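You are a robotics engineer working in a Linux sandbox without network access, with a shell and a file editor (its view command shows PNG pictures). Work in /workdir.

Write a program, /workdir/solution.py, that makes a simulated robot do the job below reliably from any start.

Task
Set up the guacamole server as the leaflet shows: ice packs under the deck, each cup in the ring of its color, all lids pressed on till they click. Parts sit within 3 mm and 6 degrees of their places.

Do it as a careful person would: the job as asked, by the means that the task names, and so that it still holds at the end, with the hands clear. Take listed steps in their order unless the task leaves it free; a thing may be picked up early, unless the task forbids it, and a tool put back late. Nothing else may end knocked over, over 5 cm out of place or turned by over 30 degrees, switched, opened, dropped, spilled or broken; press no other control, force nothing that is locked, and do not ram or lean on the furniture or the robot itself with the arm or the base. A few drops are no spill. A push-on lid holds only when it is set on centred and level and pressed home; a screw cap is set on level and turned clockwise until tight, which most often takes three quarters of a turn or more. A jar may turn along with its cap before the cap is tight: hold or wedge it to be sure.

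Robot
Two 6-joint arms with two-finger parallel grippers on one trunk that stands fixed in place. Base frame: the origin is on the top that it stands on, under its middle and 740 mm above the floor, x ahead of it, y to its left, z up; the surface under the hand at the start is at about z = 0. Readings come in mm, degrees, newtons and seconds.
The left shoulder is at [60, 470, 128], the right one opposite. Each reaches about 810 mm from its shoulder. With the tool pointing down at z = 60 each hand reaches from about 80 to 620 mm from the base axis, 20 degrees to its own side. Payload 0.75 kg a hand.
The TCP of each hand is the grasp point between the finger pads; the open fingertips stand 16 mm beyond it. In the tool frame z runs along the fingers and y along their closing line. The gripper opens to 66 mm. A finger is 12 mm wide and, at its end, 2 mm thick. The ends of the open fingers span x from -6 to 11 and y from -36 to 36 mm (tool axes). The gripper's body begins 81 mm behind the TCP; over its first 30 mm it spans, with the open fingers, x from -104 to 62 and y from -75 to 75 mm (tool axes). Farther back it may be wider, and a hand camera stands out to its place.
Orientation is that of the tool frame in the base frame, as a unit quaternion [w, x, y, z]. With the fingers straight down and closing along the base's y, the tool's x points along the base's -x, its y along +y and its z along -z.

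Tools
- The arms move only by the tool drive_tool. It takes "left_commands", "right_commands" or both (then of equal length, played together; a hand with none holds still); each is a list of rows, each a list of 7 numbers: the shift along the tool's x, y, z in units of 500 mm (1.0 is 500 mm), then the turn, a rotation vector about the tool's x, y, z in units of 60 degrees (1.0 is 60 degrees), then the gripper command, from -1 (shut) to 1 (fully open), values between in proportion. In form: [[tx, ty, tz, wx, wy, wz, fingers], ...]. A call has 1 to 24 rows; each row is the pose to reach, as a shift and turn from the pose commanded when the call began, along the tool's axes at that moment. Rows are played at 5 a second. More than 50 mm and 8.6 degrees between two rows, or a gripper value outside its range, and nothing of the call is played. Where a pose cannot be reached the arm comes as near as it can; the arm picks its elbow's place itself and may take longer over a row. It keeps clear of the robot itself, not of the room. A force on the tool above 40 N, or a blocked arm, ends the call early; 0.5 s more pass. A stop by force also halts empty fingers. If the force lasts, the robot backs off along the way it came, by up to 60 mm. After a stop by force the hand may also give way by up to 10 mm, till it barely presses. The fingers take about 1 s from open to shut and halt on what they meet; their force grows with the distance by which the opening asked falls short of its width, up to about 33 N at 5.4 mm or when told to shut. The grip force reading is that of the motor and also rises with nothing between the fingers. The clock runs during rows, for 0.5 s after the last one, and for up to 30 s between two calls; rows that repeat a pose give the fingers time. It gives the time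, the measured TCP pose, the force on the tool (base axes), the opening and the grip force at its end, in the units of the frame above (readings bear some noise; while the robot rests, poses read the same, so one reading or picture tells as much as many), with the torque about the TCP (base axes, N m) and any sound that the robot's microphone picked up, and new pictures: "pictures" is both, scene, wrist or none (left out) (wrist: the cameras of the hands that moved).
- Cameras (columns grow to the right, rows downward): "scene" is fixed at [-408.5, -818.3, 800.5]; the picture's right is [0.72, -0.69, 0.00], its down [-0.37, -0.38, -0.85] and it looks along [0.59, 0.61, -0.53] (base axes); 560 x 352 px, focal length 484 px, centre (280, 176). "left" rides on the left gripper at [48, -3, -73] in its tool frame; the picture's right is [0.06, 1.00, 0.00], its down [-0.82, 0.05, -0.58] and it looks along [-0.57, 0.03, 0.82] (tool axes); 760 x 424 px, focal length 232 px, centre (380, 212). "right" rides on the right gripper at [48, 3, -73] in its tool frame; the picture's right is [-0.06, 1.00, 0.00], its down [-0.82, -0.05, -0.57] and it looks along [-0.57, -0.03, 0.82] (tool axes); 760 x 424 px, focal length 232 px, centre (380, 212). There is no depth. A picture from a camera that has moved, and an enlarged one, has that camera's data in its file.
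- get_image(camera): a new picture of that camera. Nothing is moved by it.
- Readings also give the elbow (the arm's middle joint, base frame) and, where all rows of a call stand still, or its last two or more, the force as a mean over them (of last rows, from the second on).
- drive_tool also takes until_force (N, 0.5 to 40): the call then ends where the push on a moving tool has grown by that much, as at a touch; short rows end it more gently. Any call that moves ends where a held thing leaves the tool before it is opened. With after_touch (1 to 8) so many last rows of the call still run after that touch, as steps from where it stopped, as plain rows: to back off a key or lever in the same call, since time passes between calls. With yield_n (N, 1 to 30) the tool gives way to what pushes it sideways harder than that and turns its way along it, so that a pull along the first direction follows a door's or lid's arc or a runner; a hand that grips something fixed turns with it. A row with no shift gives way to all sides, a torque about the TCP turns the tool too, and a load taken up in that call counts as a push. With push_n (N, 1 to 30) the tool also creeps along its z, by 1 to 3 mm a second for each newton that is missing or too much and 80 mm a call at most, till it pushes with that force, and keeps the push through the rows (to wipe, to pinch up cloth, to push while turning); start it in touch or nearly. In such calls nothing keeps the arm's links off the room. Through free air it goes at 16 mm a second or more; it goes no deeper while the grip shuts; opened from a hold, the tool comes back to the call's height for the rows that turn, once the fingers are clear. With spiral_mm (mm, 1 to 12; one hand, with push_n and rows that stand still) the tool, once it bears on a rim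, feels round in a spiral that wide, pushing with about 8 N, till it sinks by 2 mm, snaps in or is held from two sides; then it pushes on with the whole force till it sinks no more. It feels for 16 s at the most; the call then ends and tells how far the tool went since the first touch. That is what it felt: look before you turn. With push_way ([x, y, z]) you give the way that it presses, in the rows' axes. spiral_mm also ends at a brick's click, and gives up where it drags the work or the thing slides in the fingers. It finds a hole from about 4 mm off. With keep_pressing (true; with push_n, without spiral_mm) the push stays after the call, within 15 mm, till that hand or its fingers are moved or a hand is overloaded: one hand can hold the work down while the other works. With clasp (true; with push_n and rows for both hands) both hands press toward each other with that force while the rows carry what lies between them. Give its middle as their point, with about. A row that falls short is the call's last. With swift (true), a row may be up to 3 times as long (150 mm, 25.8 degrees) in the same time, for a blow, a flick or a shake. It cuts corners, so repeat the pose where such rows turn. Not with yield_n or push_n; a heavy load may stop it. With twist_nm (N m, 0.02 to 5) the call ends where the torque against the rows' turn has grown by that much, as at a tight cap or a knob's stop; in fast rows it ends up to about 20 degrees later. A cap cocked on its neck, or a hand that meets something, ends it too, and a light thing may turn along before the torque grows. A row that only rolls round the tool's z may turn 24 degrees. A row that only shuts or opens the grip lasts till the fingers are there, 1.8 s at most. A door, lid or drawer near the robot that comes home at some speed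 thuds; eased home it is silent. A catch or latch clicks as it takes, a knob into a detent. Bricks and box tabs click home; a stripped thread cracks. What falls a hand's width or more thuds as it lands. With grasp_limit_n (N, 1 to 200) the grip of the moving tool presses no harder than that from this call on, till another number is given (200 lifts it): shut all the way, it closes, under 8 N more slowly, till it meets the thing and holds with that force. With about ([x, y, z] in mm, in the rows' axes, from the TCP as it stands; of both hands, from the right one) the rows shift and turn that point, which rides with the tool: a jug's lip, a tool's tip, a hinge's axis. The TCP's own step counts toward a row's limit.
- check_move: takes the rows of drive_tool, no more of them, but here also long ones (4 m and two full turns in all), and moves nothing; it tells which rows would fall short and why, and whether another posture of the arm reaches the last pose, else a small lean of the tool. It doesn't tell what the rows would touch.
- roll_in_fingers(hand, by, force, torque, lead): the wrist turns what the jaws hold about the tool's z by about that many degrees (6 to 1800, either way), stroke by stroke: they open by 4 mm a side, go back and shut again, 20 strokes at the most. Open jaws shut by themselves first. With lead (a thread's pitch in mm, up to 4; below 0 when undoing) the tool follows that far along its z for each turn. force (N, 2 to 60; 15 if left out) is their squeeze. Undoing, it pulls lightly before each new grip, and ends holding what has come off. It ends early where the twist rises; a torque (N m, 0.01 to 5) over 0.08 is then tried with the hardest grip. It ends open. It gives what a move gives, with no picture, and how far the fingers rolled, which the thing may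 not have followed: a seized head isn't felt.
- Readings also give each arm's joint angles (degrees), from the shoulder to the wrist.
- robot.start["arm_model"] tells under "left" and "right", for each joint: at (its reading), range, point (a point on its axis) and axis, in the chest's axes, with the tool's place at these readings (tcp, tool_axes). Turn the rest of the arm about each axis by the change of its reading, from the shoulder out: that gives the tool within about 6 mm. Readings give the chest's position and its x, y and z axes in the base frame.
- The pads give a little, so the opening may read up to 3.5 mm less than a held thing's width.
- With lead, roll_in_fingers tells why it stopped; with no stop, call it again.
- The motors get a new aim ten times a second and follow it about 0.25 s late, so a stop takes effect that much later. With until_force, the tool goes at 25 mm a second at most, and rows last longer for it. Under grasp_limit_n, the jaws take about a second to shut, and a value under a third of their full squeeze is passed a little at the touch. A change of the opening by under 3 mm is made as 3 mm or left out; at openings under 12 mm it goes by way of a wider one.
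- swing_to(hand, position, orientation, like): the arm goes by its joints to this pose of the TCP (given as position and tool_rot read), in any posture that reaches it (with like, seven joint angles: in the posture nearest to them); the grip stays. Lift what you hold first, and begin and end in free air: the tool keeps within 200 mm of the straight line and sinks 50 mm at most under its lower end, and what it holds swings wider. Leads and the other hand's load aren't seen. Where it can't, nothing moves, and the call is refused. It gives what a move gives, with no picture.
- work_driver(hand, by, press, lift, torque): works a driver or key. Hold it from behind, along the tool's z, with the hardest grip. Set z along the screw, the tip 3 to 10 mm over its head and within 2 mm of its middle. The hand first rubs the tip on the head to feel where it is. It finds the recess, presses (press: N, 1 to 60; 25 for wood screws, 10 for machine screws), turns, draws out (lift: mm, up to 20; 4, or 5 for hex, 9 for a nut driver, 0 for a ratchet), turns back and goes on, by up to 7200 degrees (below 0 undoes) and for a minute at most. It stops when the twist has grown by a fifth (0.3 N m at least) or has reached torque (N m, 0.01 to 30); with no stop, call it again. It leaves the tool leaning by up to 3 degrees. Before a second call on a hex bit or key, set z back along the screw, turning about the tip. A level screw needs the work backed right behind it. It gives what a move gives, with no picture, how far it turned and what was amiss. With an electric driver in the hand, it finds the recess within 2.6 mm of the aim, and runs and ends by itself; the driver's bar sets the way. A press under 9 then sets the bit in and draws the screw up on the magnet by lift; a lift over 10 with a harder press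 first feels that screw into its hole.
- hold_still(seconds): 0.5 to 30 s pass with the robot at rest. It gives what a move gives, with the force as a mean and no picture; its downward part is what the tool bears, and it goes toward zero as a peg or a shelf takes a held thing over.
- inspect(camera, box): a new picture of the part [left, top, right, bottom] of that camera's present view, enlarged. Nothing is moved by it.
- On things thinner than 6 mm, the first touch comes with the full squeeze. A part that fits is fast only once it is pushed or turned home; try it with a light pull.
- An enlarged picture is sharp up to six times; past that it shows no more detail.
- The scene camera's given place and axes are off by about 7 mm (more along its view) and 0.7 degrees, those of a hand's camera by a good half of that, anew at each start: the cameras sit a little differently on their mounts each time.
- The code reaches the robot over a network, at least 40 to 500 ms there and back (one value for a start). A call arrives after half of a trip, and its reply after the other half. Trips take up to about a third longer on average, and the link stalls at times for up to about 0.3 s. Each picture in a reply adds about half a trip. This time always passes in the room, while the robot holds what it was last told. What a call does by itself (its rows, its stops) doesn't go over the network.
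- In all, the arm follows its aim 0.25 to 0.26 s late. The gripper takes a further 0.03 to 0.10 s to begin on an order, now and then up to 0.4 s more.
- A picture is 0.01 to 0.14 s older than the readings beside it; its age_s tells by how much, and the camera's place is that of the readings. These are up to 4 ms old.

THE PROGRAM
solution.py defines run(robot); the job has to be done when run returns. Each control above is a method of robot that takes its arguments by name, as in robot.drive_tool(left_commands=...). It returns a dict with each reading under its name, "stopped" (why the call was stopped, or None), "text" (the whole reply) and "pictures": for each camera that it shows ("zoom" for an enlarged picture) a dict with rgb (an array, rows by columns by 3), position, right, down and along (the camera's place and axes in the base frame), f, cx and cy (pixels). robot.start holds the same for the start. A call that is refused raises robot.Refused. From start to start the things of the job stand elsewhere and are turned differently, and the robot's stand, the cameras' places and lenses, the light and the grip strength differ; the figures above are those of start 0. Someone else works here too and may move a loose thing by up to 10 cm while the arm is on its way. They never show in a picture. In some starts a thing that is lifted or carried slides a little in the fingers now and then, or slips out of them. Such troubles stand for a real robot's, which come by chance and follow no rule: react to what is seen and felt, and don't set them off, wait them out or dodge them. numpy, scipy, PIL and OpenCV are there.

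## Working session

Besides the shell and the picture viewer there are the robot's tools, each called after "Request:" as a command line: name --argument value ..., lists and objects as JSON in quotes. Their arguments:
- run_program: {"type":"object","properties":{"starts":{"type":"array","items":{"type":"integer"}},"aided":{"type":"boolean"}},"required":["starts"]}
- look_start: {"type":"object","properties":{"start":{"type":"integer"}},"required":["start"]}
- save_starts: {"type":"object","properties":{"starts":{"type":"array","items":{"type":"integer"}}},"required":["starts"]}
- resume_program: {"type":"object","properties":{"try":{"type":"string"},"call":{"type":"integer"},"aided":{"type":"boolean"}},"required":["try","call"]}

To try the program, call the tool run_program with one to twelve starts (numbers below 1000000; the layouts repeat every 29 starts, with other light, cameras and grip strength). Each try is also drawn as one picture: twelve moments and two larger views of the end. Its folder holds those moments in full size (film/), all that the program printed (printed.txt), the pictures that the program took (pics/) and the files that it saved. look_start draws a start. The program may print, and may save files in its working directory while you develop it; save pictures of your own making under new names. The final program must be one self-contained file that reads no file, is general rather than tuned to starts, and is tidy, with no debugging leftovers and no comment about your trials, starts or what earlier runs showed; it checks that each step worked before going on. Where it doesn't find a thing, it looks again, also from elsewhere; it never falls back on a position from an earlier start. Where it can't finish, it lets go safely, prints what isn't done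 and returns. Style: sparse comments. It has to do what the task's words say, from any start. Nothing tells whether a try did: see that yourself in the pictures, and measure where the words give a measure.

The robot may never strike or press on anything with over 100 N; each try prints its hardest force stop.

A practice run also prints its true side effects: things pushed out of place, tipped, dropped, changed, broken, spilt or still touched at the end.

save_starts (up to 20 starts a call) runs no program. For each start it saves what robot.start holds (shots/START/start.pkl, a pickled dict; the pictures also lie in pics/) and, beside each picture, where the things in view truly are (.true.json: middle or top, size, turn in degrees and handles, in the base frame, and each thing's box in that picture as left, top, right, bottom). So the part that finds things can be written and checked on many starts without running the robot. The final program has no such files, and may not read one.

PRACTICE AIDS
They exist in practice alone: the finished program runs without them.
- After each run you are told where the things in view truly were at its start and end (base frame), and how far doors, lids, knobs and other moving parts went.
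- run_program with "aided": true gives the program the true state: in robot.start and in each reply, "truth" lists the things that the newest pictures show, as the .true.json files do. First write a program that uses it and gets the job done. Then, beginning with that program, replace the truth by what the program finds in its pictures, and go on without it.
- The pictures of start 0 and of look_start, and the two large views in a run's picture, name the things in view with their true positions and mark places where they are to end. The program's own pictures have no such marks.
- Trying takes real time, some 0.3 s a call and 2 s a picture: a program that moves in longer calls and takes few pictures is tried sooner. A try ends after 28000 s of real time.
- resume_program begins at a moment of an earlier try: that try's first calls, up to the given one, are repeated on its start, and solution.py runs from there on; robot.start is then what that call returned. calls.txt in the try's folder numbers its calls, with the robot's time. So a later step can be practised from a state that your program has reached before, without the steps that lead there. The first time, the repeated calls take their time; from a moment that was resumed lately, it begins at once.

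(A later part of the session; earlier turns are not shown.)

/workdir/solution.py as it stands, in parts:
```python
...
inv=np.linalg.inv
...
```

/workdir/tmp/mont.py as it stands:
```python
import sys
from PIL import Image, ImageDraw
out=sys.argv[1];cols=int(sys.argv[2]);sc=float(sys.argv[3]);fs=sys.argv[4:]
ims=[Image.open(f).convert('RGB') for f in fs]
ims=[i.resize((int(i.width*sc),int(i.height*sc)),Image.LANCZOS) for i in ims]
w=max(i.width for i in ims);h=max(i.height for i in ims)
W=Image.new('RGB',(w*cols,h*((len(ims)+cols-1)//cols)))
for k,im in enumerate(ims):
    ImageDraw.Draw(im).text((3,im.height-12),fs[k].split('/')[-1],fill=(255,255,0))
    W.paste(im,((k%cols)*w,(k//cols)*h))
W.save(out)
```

View /workdir/tmp/a.png

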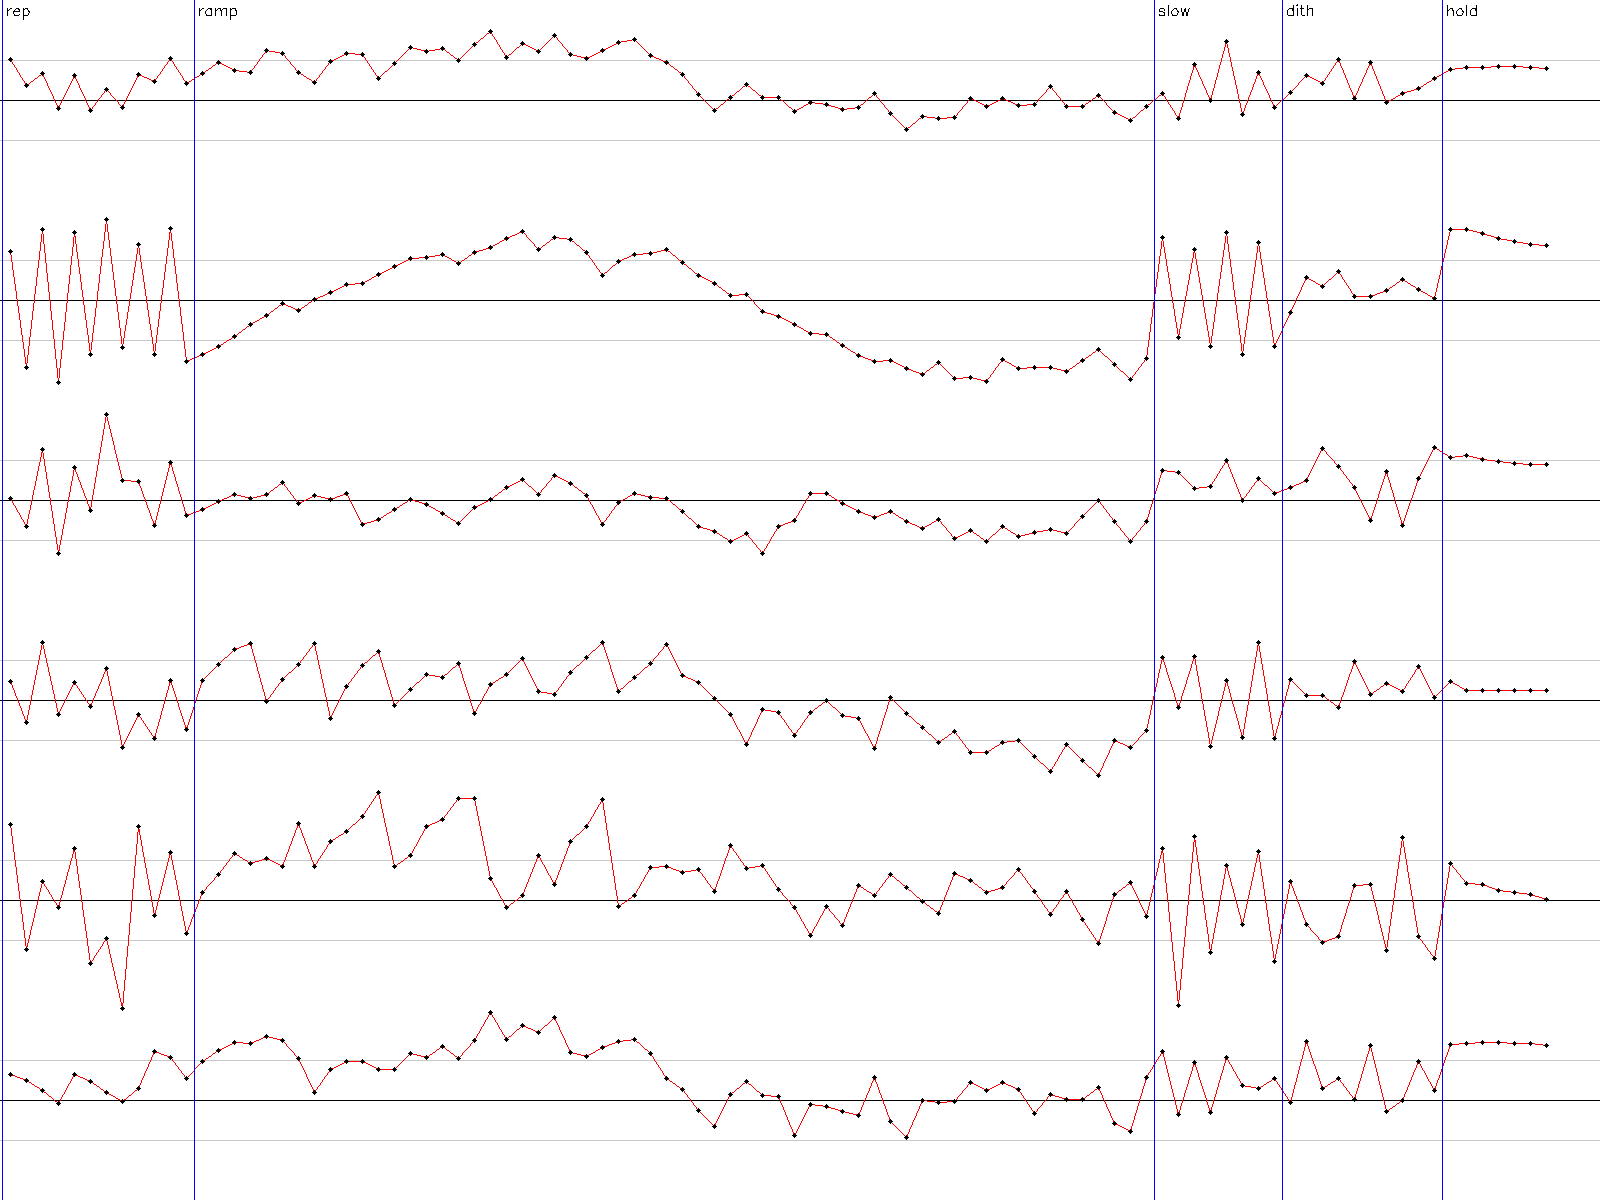

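```bash
cd /workdir && cat > dev/p1_base.py <<'E'
"""Sets up the guacamole server: ice packs, deck, cups and lids, in the leaflet's order.

Lengths are in mm, angles in degrees, poses are 4 x 4 matrices in the base frame.
"""
import itertools

import cv2
import numpy as np
from numpy.linalg import inv, norm
from scipy import ndimage

UP = np.array([0., 0., 1.])


class Trouble(Exception):
    """A step did not work."""


# ---------------------------------------------------------------- geometry

def frame(p=(0, 0, 0), R=None):
    T = np.eye(4)
    T[:3, 3] = p
    if R is not None:
        T[:3, :3] = R
    return T


def turn(x=0., y=0., z=0.):
    return cv2.Rodrigues(np.radians([float(x), y, z]))[0]


def turn_of(T):
    R = T[:3, :3]
    v = np.array([R[2, 1] - R[1, 2], R[0, 2] - R[2, 0], R[1, 0] - R[0, 1]]) / 2
    return v / max(norm(v), 1e-12) * np.degrees(np.arctan2(norm(v), (np.trace(R) - 1) / 2))


def flat(x, y, z=0., yaw=0.):
    return frame((x, y, z), turn(z=yaw))


def apply(T, points):
    return np.asarray(points, float) @ T[:3, :3].T + T[:3, 3]


def nudged(T, step):
    return frame(T[:3, 3] + step[:3], turn(*step[3:]) @ T[:3, :3])


def offset(A, B):
    """The shift and turn that take pose B to pose A."""
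    return np.concatenate([A[:3, 3] - B[:3, 3], turn_of(A[:3, :3] @ B[:3, :3].T)])


def raised(T, dz):
    return frame(T[:3, 3] + dz * UP, T[:3, :3])


def bearing(v):
    return np.degrees(np.arctan2(v[1], v[0]))


def tilt_of(T):
    return np.degrees(np.arccos(np.clip(T[2, 2], -1, 1)))


def wrap(angle, period=360):
    return (angle + period / 2) % period - period / 2


def unit(v):
    return v / (norm(v, axis=-1, keepdims=True) + 1e-12)


def pointing(heading, lean=0.):
    """Fingers down, the camera looking toward heading, the tips leaning that way."""
    return turn(z=heading) @ turn(y=180 - lean)


E
cat > dev/p3_arm.py <<'E'
# ---------------------------------------------------------------- arms

SHOULDERS = {'left': np.array([60., 470., 128.]), 'right': np.array([60., -470., 128.])}
AXES = np.eye(3)[[2, 1, 1, 2, 1, 2]]
UPPER_ARM, FOREARM, HAND = np.array([60., 0., 300.]), 300., 199.7
LINKS = [0 * UP, UPPER_ARM, FOREARM * UP, 0 * UP, HAND * UP, 0 * UP]
JOINT_RANGE = np.array([[-150, -60, 24, -80, 12, -168], [150, 67, 165, 80, 120, 168]])
FULL_OPENING = 66.


def forward(q):
    R, p = np.eye(3), np.zeros(3)
    for angle, axis, link in zip(q, AXES, LINKS):
        R = R @ turn(*(angle * axis))
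        p = p + R @ link
    return frame(p, R)


def backward(T):
    wrist = T[:3, 3] - HAND * T[:3, 2]
    span, upper = norm(wrist), norm(UPPER_ARM)
    kink = np.arctan2(UPPER_ARM[0], UPPER_ARM[2])
    bend = np.arccos(np.clip((span ** 2 - upper ** 2 - FOREARM ** 2) / (2 * upper * FOREARM), -1, 1))
    lift = np.arccos(wrist[2] / span) - np.arctan2(FOREARM * np.sin(bend), upper + FOREARM * np.cos(bend))
    q = [bearing(wrist), np.degrees(lift - kink), np.degrees(bend + kink)]
    R = (turn(z=q[0]) @ turn(y=q[1] + q[2])).T @ T[:3, :3]
    return np.array(q + [bearing(R[:, 2]), tilt_of(R), bearing([-R[2, 0], R[2, 1]])])


class Arm:
    """One arm. Its poses are true ones: the readings corrected by the fitted errors."""

    def __init__(self, robot, hand):
        self.robot, self.hand, self.shoulder = robot, hand, SHOULDERS[hand]
        self.errors = np.zeros(11)  # six joint offsets, the foot's shift and its tilt
        self.read(robot.start)
        self.command = self.read_pose
        self.synced = False
        self.opening = FULL_OPENING
        self.mount = inv(self.read_pose) @ camera_pose(robot.start['pictures'][hand])
        self.way = np.zeros(6)
        self.trim = np.zeros(6)

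    def read(self, reply):
        w, *v = reply[self.hand + '_tool_rot']
        spin = unit(np.array(v, float)) * 2 * np.degrees(np.arctan2(norm(v), w))
        self.read_pose = frame(reply[self.hand + '_position'], turn(*spin))
        self.q = backward(frame(-self.shoulder) @ self.read_pose)
        self.width = reply[self.hand + '_gripper_width']
        self.force = np.array(reply[self.hand + '_ft_force'], float)
        self.reply = reply

    def foot(self, errors):
        return frame(self.shoulder + errors[6:9], turn(*errors[9:11]))

    def pose_at(self, q, errors=None):
        errors = self.errors if errors is None else errors
        return self.foot(errors) @ forward(q + errors[:6])

    @property
    def pose(self):
        return self.pose_at(self.q)

    def joints_for(self, T):
        return backward(inv(self.foot(self.errors)) @ T) - self.errors[:6]

    def leeway(self, T):
        """Degrees left to the nearest joint limit; below zero the pose is out of reach."""
        q = self.joints_for(T)
        return min((q - JOINT_RANGE[0]).min(), (JOINT_RANGE[1] - q).min())

    def aim(self, q):
        """The pose to command so that the soft, sticking joints come to rest at q."""
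        out = norm(forward(q)[:2, 3])
        sag = np.array([0, -0.0021 * out, -0.45, 0, 0, 0])
        friction = np.array([0.1, 0.0014 * out, 0.25, 0.15, 0.15, 0.1])
        return frame(self.shoulder) @ forward(q + sag + friction * self.way + self.trim)

    def play(self, aims, **options):
        grip = float(np.clip(2 * self.opening / FULL_OPENING - 1, -1, 1))
        for first in range(0, len(aims), 24):
            part = aims[first:first + 24]
            steps = [inv(self.command) @ T for T in part]
            rows = [[*(D[:3, 3] / 500).tolist(), *(turn_of(D) / 60).tolist(), grip] for D in steps]
            self.read(self.robot.drive_tool(**{self.hand + '_commands': rows}, **options))
            if self.reply['stopped']:
                log('stopped', self.hand, self.reply['stopped'])  #D
                self.command = self.nearest_on([self.command] + part)
                self.synced = False
                return False
            self.command = part[-1]
        return True

    def nearest_on(self, path):
        line = [nudged(A, t * offset(B, A)) for A, B in zip(path, path[1:]) for t in np.linspace(0, 1, 21)]
        return min(line, key=lambda T: norm(offset(T, self.read_pose) * [1, 1, 1, 3, 3, 3]))

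    def follow(self, path, pace=40., **options):
        """Goes through a list of joint vectors at pace mm a row, easing in and out."""
        knots = [self.q] + list(path)
        qs = np.vstack([np.linspace(a, b, 8, endpoint=False) for a, b in zip(knots, knots[1:])] + [knots[-1]])
        poses = [forward(q) for q in qs]
        moves = np.array([offset(B, A) for A, B in zip(poses, poses[1:])])
        cost = np.maximum(norm(moves[:, :3], axis=1) / pace, norm(moves[:, 3:], axis=1) / 7.) + 1e-9
        along = np.concatenate([[0], np.cumsum(cost)])
        speeds = np.ones(int(np.ceil(along[-1])))
        if len(speeds) > 1:
            speeds = np.concatenate([[0.35, 0.7], speeds[2:], [0.7, 0.35]])
        aims, last = [], self.q
        for s in np.cumsum(speeds) / speeds.sum() * along[-1]:
            q = np.array([np.interp(s, along, column) for column in qs.T])
            self.way = np.clip(self.way + (q - last) / 0.06, -1, 1)
            aims.append(self.aim(q))
            last = q
        gap = offset(aims[0], self.command)
        extra = int(max(norm(gap[:3]) / 45, norm(gap[3:]) / 8))
        lead = [nudged(self.command, gap * (k + 1) / (extra + 1)) for k in range(extra)]
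        return self.play(lead + aims, **options)

    def line_to(self, T, start=None):
        start = self.pose if start is None else start
        gap = offset(T, start)
        count = int(norm(gap[:3]) / 20) + 1
        return [self.joints_for(nudged(start, gap * (k + 1) / count)) for k in range(count)]

    def move(self, T, pace=20., **options):
        return self.follow(self.line_to(T), pace, **options)

    def arc_to(self, T, start, floor):
        """A swing by the joints, kept above the floor height as far as the arm reaches."""
        path = []
        for t, q in zip(np.linspace(0, 1, 13), np.linspace(self.joints_for(start), self.joints_for(T), 13)):
            P = self.pose_at(q)
            P = raised(P, max(floor, (1 - t) * start[2, 3] + t * T[2, 3]) - P[2, 3])
            path.append(self.joints_for(P) if self.leeway(P) > -4 else q)
        return path

    def above(self, T, height):
        for z in np.arange(height, T[2, 3], -5.):
            if self.leeway(raised(T, z - T[2, 3])) > -2:
                return raised(T, z - T[2, 3])
        return T

    def travel(self, T, height, pace=40.):
        """Up to the given height, across, and down to T."""
        first, second = self.above(self.pose, height), self.above(T, height)
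        self.trim *= 0.5
        across = self.arc_to(second, first, min(first[2, 3], second[2, 3]))
        return self.follow(self.line_to(first) + across + self.line_to(T, second), pace)

    def settle(self, T, within=0.6, height_within=1.5, turn_within=1., tries=8):
        """Repeats small corrections until the readings show the tool at T."""
        for k in range(tries + 1):
            miss = offset(T, self.pose)
            if norm(miss[:2]) < within and abs(miss[2]) < height_within and norm(miss[3:]) < turn_within:
                log('  settled', k, miss)  #D
                return True
            if k < tries:
                q = self.joints_for(T)
                self.trim = np.clip(self.trim + 0.6 * np.clip(q - self.q, -0.6, 0.6), -1.2, 1.2)
                self.follow([q])
        log('  unsettled', miss)  #D
        return False

    def sync(self):
        """After a stop the commanded pose is only roughly known; a swing in free air sets it."""
        if not self.synced:
            T = raised(self.read_pose, 5)
            spin = cv2.Rodrigues(T[:3, :3].copy())[0].ravel()
            quaternion = np.append(np.cos(norm(spin) / 2), np.sin(norm(spin) / 2) * unit(spin))
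            try:
                self.read(self.robot.swing_to(hand=self.hand, position=T[:3, 3].tolist(),
                                              orientation=quaternion.tolist(),
                                              like=self.reply[self.hand + '_joint angles']))
            except self.robot.Refused:
                log('sync refused')  #D
                return
            self.command, self.synced = T, True

    def grip(self, opening, rows=3, **options):
        self.opening = opening
        self.play([self.command] * rows, **options)

    def look(self):
        self.play([self.command], pictures='wrist')
        if self.hand not in self.reply['pictures']:
            return Shot(self, self.robot.get_image(camera=self.hand)['pictures'][self.hand])
        return Shot(self, self.reply['pictures'][self.hand])

    def park(self):
        T = frame(self.shoulder + [220, 0, 130], pointing(0))
        if norm(offset(T, self.pose)) > 30:
            self.travel(T, 200)


E
cat > dev/dbg.py <<'E'


# ---- development harness
import pickle, time, traceback, sys
np.set_printoptions(precision=2, suppress=True, linewidth=220, legacy='1.25')
_OUT = None
_N = [0, 0.]
_TRUTH = []


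def log(*a):
    print(f'[{_N[0]} {_N[1]:.0f}s]', *[round(float(x), 2) if isinstance(x, (float, np.floating)) else x for x in a], file=_OUT or sys.stdout, flush=True)


def truth(name, p):
    c = [t for t in _TRUTH if name in t['name']]
    if not c:
        return None
    t = min(c, key=lambda t: norm(np.array(t['centre'][:2]) - p[:2]))
    return t['centre'], t['yaw'], t['tilt'], t['foot_top_z']


class _Spy:
    def __init__(s, robot):
        s._r = robot; s.Refused = robot.Refused; s.calls = []
        s.start = s._keep('start', {}, robot.start)

    def _keep(s, name, k, r):
        r = dict(r); t = r.pop('truth', None)
        if t: _TRUTH[:] = t
        c = dict(r); c['truth'] = t; c['call'] = (name, k)
        c['pictures'] = {n: {a: b for a, b in p.items() if a != 'rgb'} for n, p in r.get('pictures', {}).items()}
        s.calls.append(c); _N[0] = len(s.calls) - 1; _N[1] = r.get('time_s', _N[1])
        for line in r['text'].split('\n'):
            if not line.startswith(('left', 'right', 'chest', 'time_s', 'stopped', 'taken')) and 'times;' not in line: log('  TEXT', line)
        return r

    def __getattr__(s, name):
        return lambda **k: s._keep(name, k, getattr(s._r, name)(**k))


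def _wrap(f):
    def run(robot):
        global _OUT
        _OUT = open('log.txt', 'w'); spy = _Spy(robot)
        try:
            f(spy)
        except Exception:
            log(traceback.format_exc()); print('EXC', traceback.format_exc()[-300:])
        log('cpu', time.process_time())
        pickle.dump(spy.calls, open('log.pkl', 'wb'))
    return run


run = _wrap(run)
E
cat > dev/x1.py <<'E'
def camera_pose(p):
    U,_,V=np.linalg.svd(np.column_stack([p['right'],p['down'],p['along']]));return frame(p['position'],U@V)
def Shot(a,p): return p
SURVEY = {
    'left': [(430, 150, 200, 0, 10), (420, 200, 220, -110, 0), (290, 110, 200, -70, -10), (150, 200, 220, -20, -15),
             (230, 280, 170, -120, -15), (280, 450, 240, 10, -20), (400, 400, 230, 50, -5), (500, 480, 210, 0, 10)],
    'right': [(450, -130, 200, 0, 10), (420, -150, 220, 110, 0), (280, -60, 200, 70, 0), (100, -200, 220, 10, -15),
              (200, -230, 170, 120, -15), (290, -300, 240, -10, -20), (400, -330, 230, 60, -5), (510, -330, 210, 0, 10)]}
def run(robot):
    arms=[Arm(robot,h) for h in('left','right')]
    for a in arms: a.sync()
    arms[1].park()
    for a in arms:
        for x,y,z,hd,ln in SURVEY[a.hand]:
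            T=frame((x,y,z),pointing(hd,ln));a.travel(T,170);log('arrived',offset(T,a.pose),a.leeway(T))
            a.settle(T)
            a.look();log('after',offset(T,a.pose))
        a.park()
E
cat dev/p1_base.py dev/p3_arm.py dev/x1.py dev/dbg.py > solution.py
```

```text
(no output)
```

Request:
run_program --starts '[29]' --aided true

```text
start 29: the program ran to its end; ended at 118 s after 72 calls; force stops 0; side effects: none; picture: runs/009_start29/film.png
truly, at the start (base frame, mm): ice tub middle [211.0, 104.0, 25.0], turned 10.0 degrees; ice pack middle [496.0, 426.0, 10.0], turned -174.0 degrees; ice pack middle [470.0, 132.0, 10.0], turned -26.0 degrees; cup deck middle [271.0, 387.0, 18.0], turned -123.0 degrees; green cup middle [39.0, -86.0, 23.0], turned 91.0 degrees; red cup middle [335.0, -294.0, 23.0], turned -95.0 degrees; purple cup middle [590.0, -240.0, 23.0], turned -177.0 degrees; yellow cup middle [451.0, -87.0, 23.0], turned 11.0 degrees; white cup middle [353.0, -71.0, 23.0], turned -131.0 degrees; cup lid middle [240.0, -62.0, 11.0], turned 161.0 degrees; cup lid middle [402.0, -181.0, 11.0], turned -161.0 degrees; cup lid middle [231.0, -290.0, 11.0], turned -116.0 degrees; cup lid middle [504.0, -255.0, 11.0], turned -89.0 degrees; cup lid middle [464.0, 5.0, 11.0], turned -97.0 degrees; guacamole server leaflet middle [641.0, 68.0, 133.0], turned -92.0 degrees; pit collar middle [342.0, -393.0, 12.0], turned -90.0 degrees
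truly, at the end (base frame, mm): ice tub middle [211.0, 104.0, 25.0], turned 10.0 degrees; ice pack middle [496.0, 426.0, 10.0], turned -174.0 degrees; ice pack middle [470.0, 132.0, 10.0], turned -26.0 degrees; cup deck middle [271.0, 387.0, 18.0], turned -123.0 degrees; green cup middle [39.0, -86.0, 23.0], turned 91.0 degrees; red cup middle [335.0, -294.0, 23.0], turned -95.0 degrees; yellow cup middle [451.0, -87.0, 23.0], turned 11.0 degrees; white cup middle [353.0, -71.0, 23.0], turned -131.0 degrees; cup lid middle [240.0, -62.0, 11.0], turned 161.0 degrees; cup lid middle [402.0, -181.0, 11.0], turned -161.0 degrees; cup lid middle [231.0, -290.0, 11.0], turned -116.0 degrees; cup lid middle [464.0, 5.0, 11.0], turned -97.0 degrees; tall glass middle [342.0, -480.0, 45.0], turned -90.0 degrees; pit collar middle [254.0, -480.0, 12.0], turned -90.0 degrees; pit collar middle [254.0, -393.0, 12.0], turned -90.0 degrees; tall glass middle [427.0, -480.0, 45.0], turned -90.0 degrees
```

```bash
cd /workdir; D=$(ls -d runs/* | tail -1); cat $D/log.txt; cut -d' ' -f4 $D/calls.txt | sort | uniq -c; ls $D/pics/*.png | wc -l;  python3 tmp/mont.py tmp/a.png 4 0.6 $(ls $D/pics/*.png | tail -n +4)
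```

```text
[4 7s] arrived [ 1.1   0.7  -0.4  -0.09 -0.24 -0.24] 35.28
[9 12s]   settled 5 [ 0.2  -0.4  -0.5  -0.01 -0.13  0.11]
[10 13s] after [ 0.3  -0.5  -0.6  -0.12 -0.13  0.1 ]
[11 17s] arrived [-0.3  -0.2  -0.2   0.    0.   -0.05] 25.09
[11 17s]   settled 0 [-0.3  -0.2  -0.2   0.    0.   -0.05]
[12 18s] after [-0.3  -0.3  -0.4   0.    0.   -0.05]
[13 21s] arrived [-0.6  -0.1  -0.6   0.23  0.31  0.08] 18.55
[16 24s]   settled 3 [ 0.2   0.    0.    0.16  0.23 -0.09]
[17 25s] after [ 0.3  -0.3  -0.2   0.09  0.14 -0.09]
[18 28s] arrived [-1.6   0.4  -0.5   0.04  0.28  0.22] 23.15
[19 29s]   settled 1 [-0.5   0.3  -0.    0.09  0.17 -0.15]
[20 30s] after [-0.4   0.2   0.1   0.09  0.17 -0.15]
[21 34s] arrived [ 0.    1.3  -0.8   0.2  -0.01 -0.15] 36.17
[24 37s]   settled 3 [ 0.1  -0.5   0.4  -0.1   0.19  0.21]
[25 38s] after [ 0.1  -0.5   0.4  -0.1   0.19  0.21]
[26 43s] arrived [ 0.2  -0.3  -0.1   0.07 -0.11  0.43] 11.58
[26 43s]   settled 0 [ 0.2  -0.3  -0.1   0.07 -0.11  0.43]
[27 44s] after [ 0.2  -0.2  -0.2  -0.1  -0.12  0.12]
[28 47s] arrived [ 0.4  -0.3   1.6  -0.18 -0.27  0.02] 27.42
[29 48s]   settled 1 [-0.2   0.2   1.   -0.02 -0.07  0.  ]
[30 49s] after [-0.3   0.2   0.7  -0.02 -0.07  0.  ]
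[31 52s] arrived [ 1.5   0.4   0.8   0.1  -0.13  0.12] 41.62
[32 52s]   settled 1 [ 0.5  -0.2   0.4   0.02 -0.02 -0.23]
[33 54s] after [ 0.3  -0.3   0.3   0.02 -0.02 -0.23]
[35 59s] arrived [-0.6   0.1   0.7   0.24 -0.24 -0.09] 31.19
[38 62s]   settled 3 [ 0.5   0.2  -0.6  -0.26  0.44  0.32]
[39 63s] after [ 0.5   0.3  -0.6  -0.14  0.44  0.33]
[40 68s] arrived [-0.4  -0.5  -0.2  -0.34  0.52  0.21] 20.7
[43 71s]   settled 3 [ 0.1  -0.4   0.4   0.19 -0.13  0.05]
[44 72s] after [ 0.1  -0.4   0.3   0.19 -0.13  0.05]
[45 74s] arrived [-0.6  -0.3  -0.5   0.1  -0.35 -0.37] 27.23
[47 76s]   settled 2 [ 0.2   0.    0.5  -0.07  0.09  0.11]
[48 77s] after [ 0.2   0.    0.3  -0.13  0.19  0.11]
[49 80s] arrived [-0.9  -1.2  -1.4  -0.27  0.21  0.2 ] 26.91
[50 81s]   settled 1 [ 0.1  -0.3  -0.6  -0.06  0.23  0.05]
[51 82s] after [ 0.2  -0.1  -0.5  -0.05  0.12  0.05]
[52 87s] arrived [ 1.   -0.5  -0.7  -0.22  0.13  0.03] 34.14
[53 88s]   settled 1 [-0.4  -0.   -0.1  -0.07 -0.12 -0.24]
[54 89s] after [-0.4   0.1   0.   -0.08 -0.1  -0.09]
[55 94s] arrived [ 0.2   1.    0.7   0.12 -0.13 -0.  ] 15.13
[57 96s]   settled 2 [-0.3   0.4  -0.    0.04 -0.01  0.13]
[58 97s] after [-0.4   0.3  -0.2   0.02 -0.    0.02]
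[59 101s] arrived [ 0.4  -0.6  -0.1   0.19 -0.06 -0.06] 24.79
[67 109s]   settled 8 [0.2  0.   1.   0.07 0.15 0.09]
[68 110s] after [-0.    0.1   0.9   0.07  0.15  0.09]
[69 113s] arrived [ 1.5   0.5   0.2   0.25 -0.24 -0.21] 38.37
[70 114s]   settled 1 [ 0.3  -0.3   0.4  -0.02 -0.13  0.23]
[71 115s] after [ 0.1  -0.4   0.4  -0.24 -0.13  0.09]
[72 118s] cpu 0.9
     70 drive_tool
      2 swing_to
19
```

View /workdir/tmp/a.png

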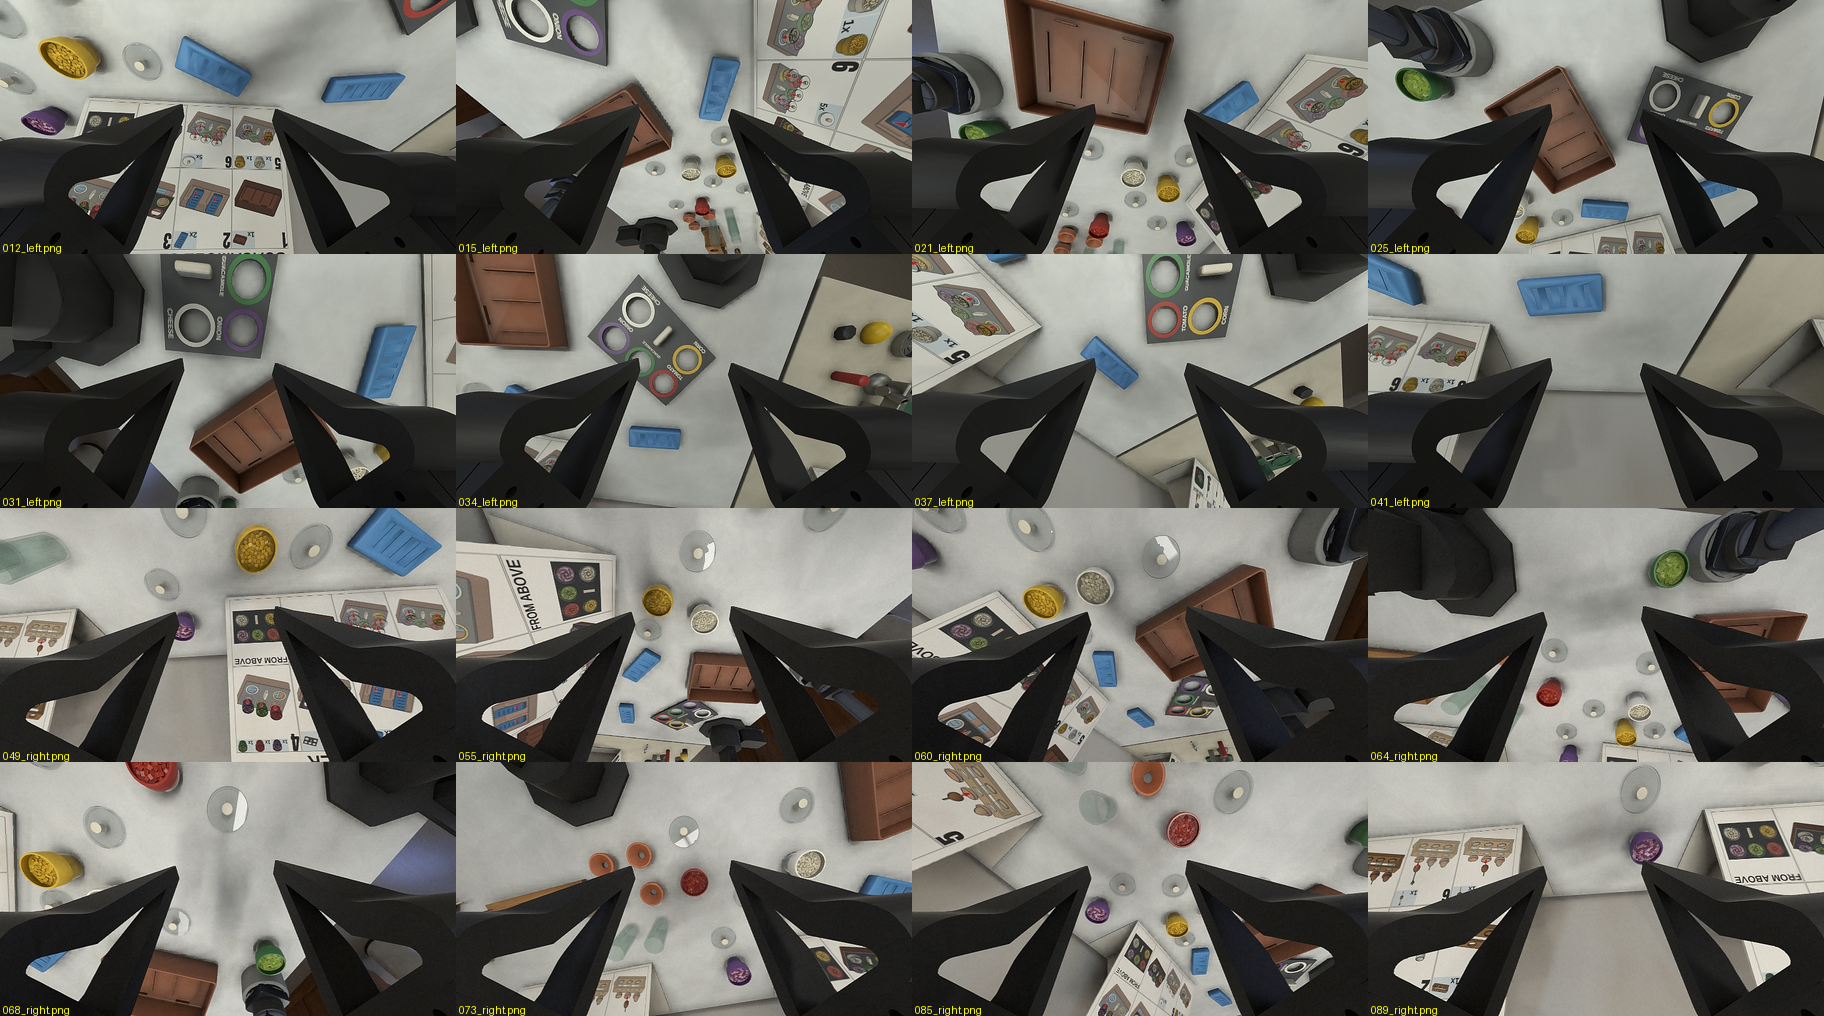

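```bash
cd /workdir && python3 - <<'E'
s=open('dev/x1.py').read()
a=s.index('SURVEY = {');b=s.index('def run')
s=s[:a]+'''SURVEY = {
    'left': [(440, 170, 200, 0, 0), (400, 200, 220, -110, -15), (280, 100, 200, -70, -15), (200, 180, 220, -10, -25),
             (230, 300, 170, -120, -25), (310, 420, 240, 10, -25), (400, 380, 230, 50, -20), (530, 450, 200, -10, 0)],
    'right': [(460, -130, 200, 0, 0), (420, -150, 220, 110, -10), (280, -50, 200, 70, -5), (130, -200, 220, 10, -20),
              (220, -200, 170, 120, -25), (310, -250, 240, -10, -25), (420, -290, 230, 60, -20), (520, -300, 200, 0, 5)]}
'''+s[b:].replace("            a.settle(T)\n","")
open('dev/x1.py','w').write(s)
E
cat dev/p1_base.py dev/p3_arm.py dev/x1.py dev/dbg.py > solution.py
```

```text
(no output)
```

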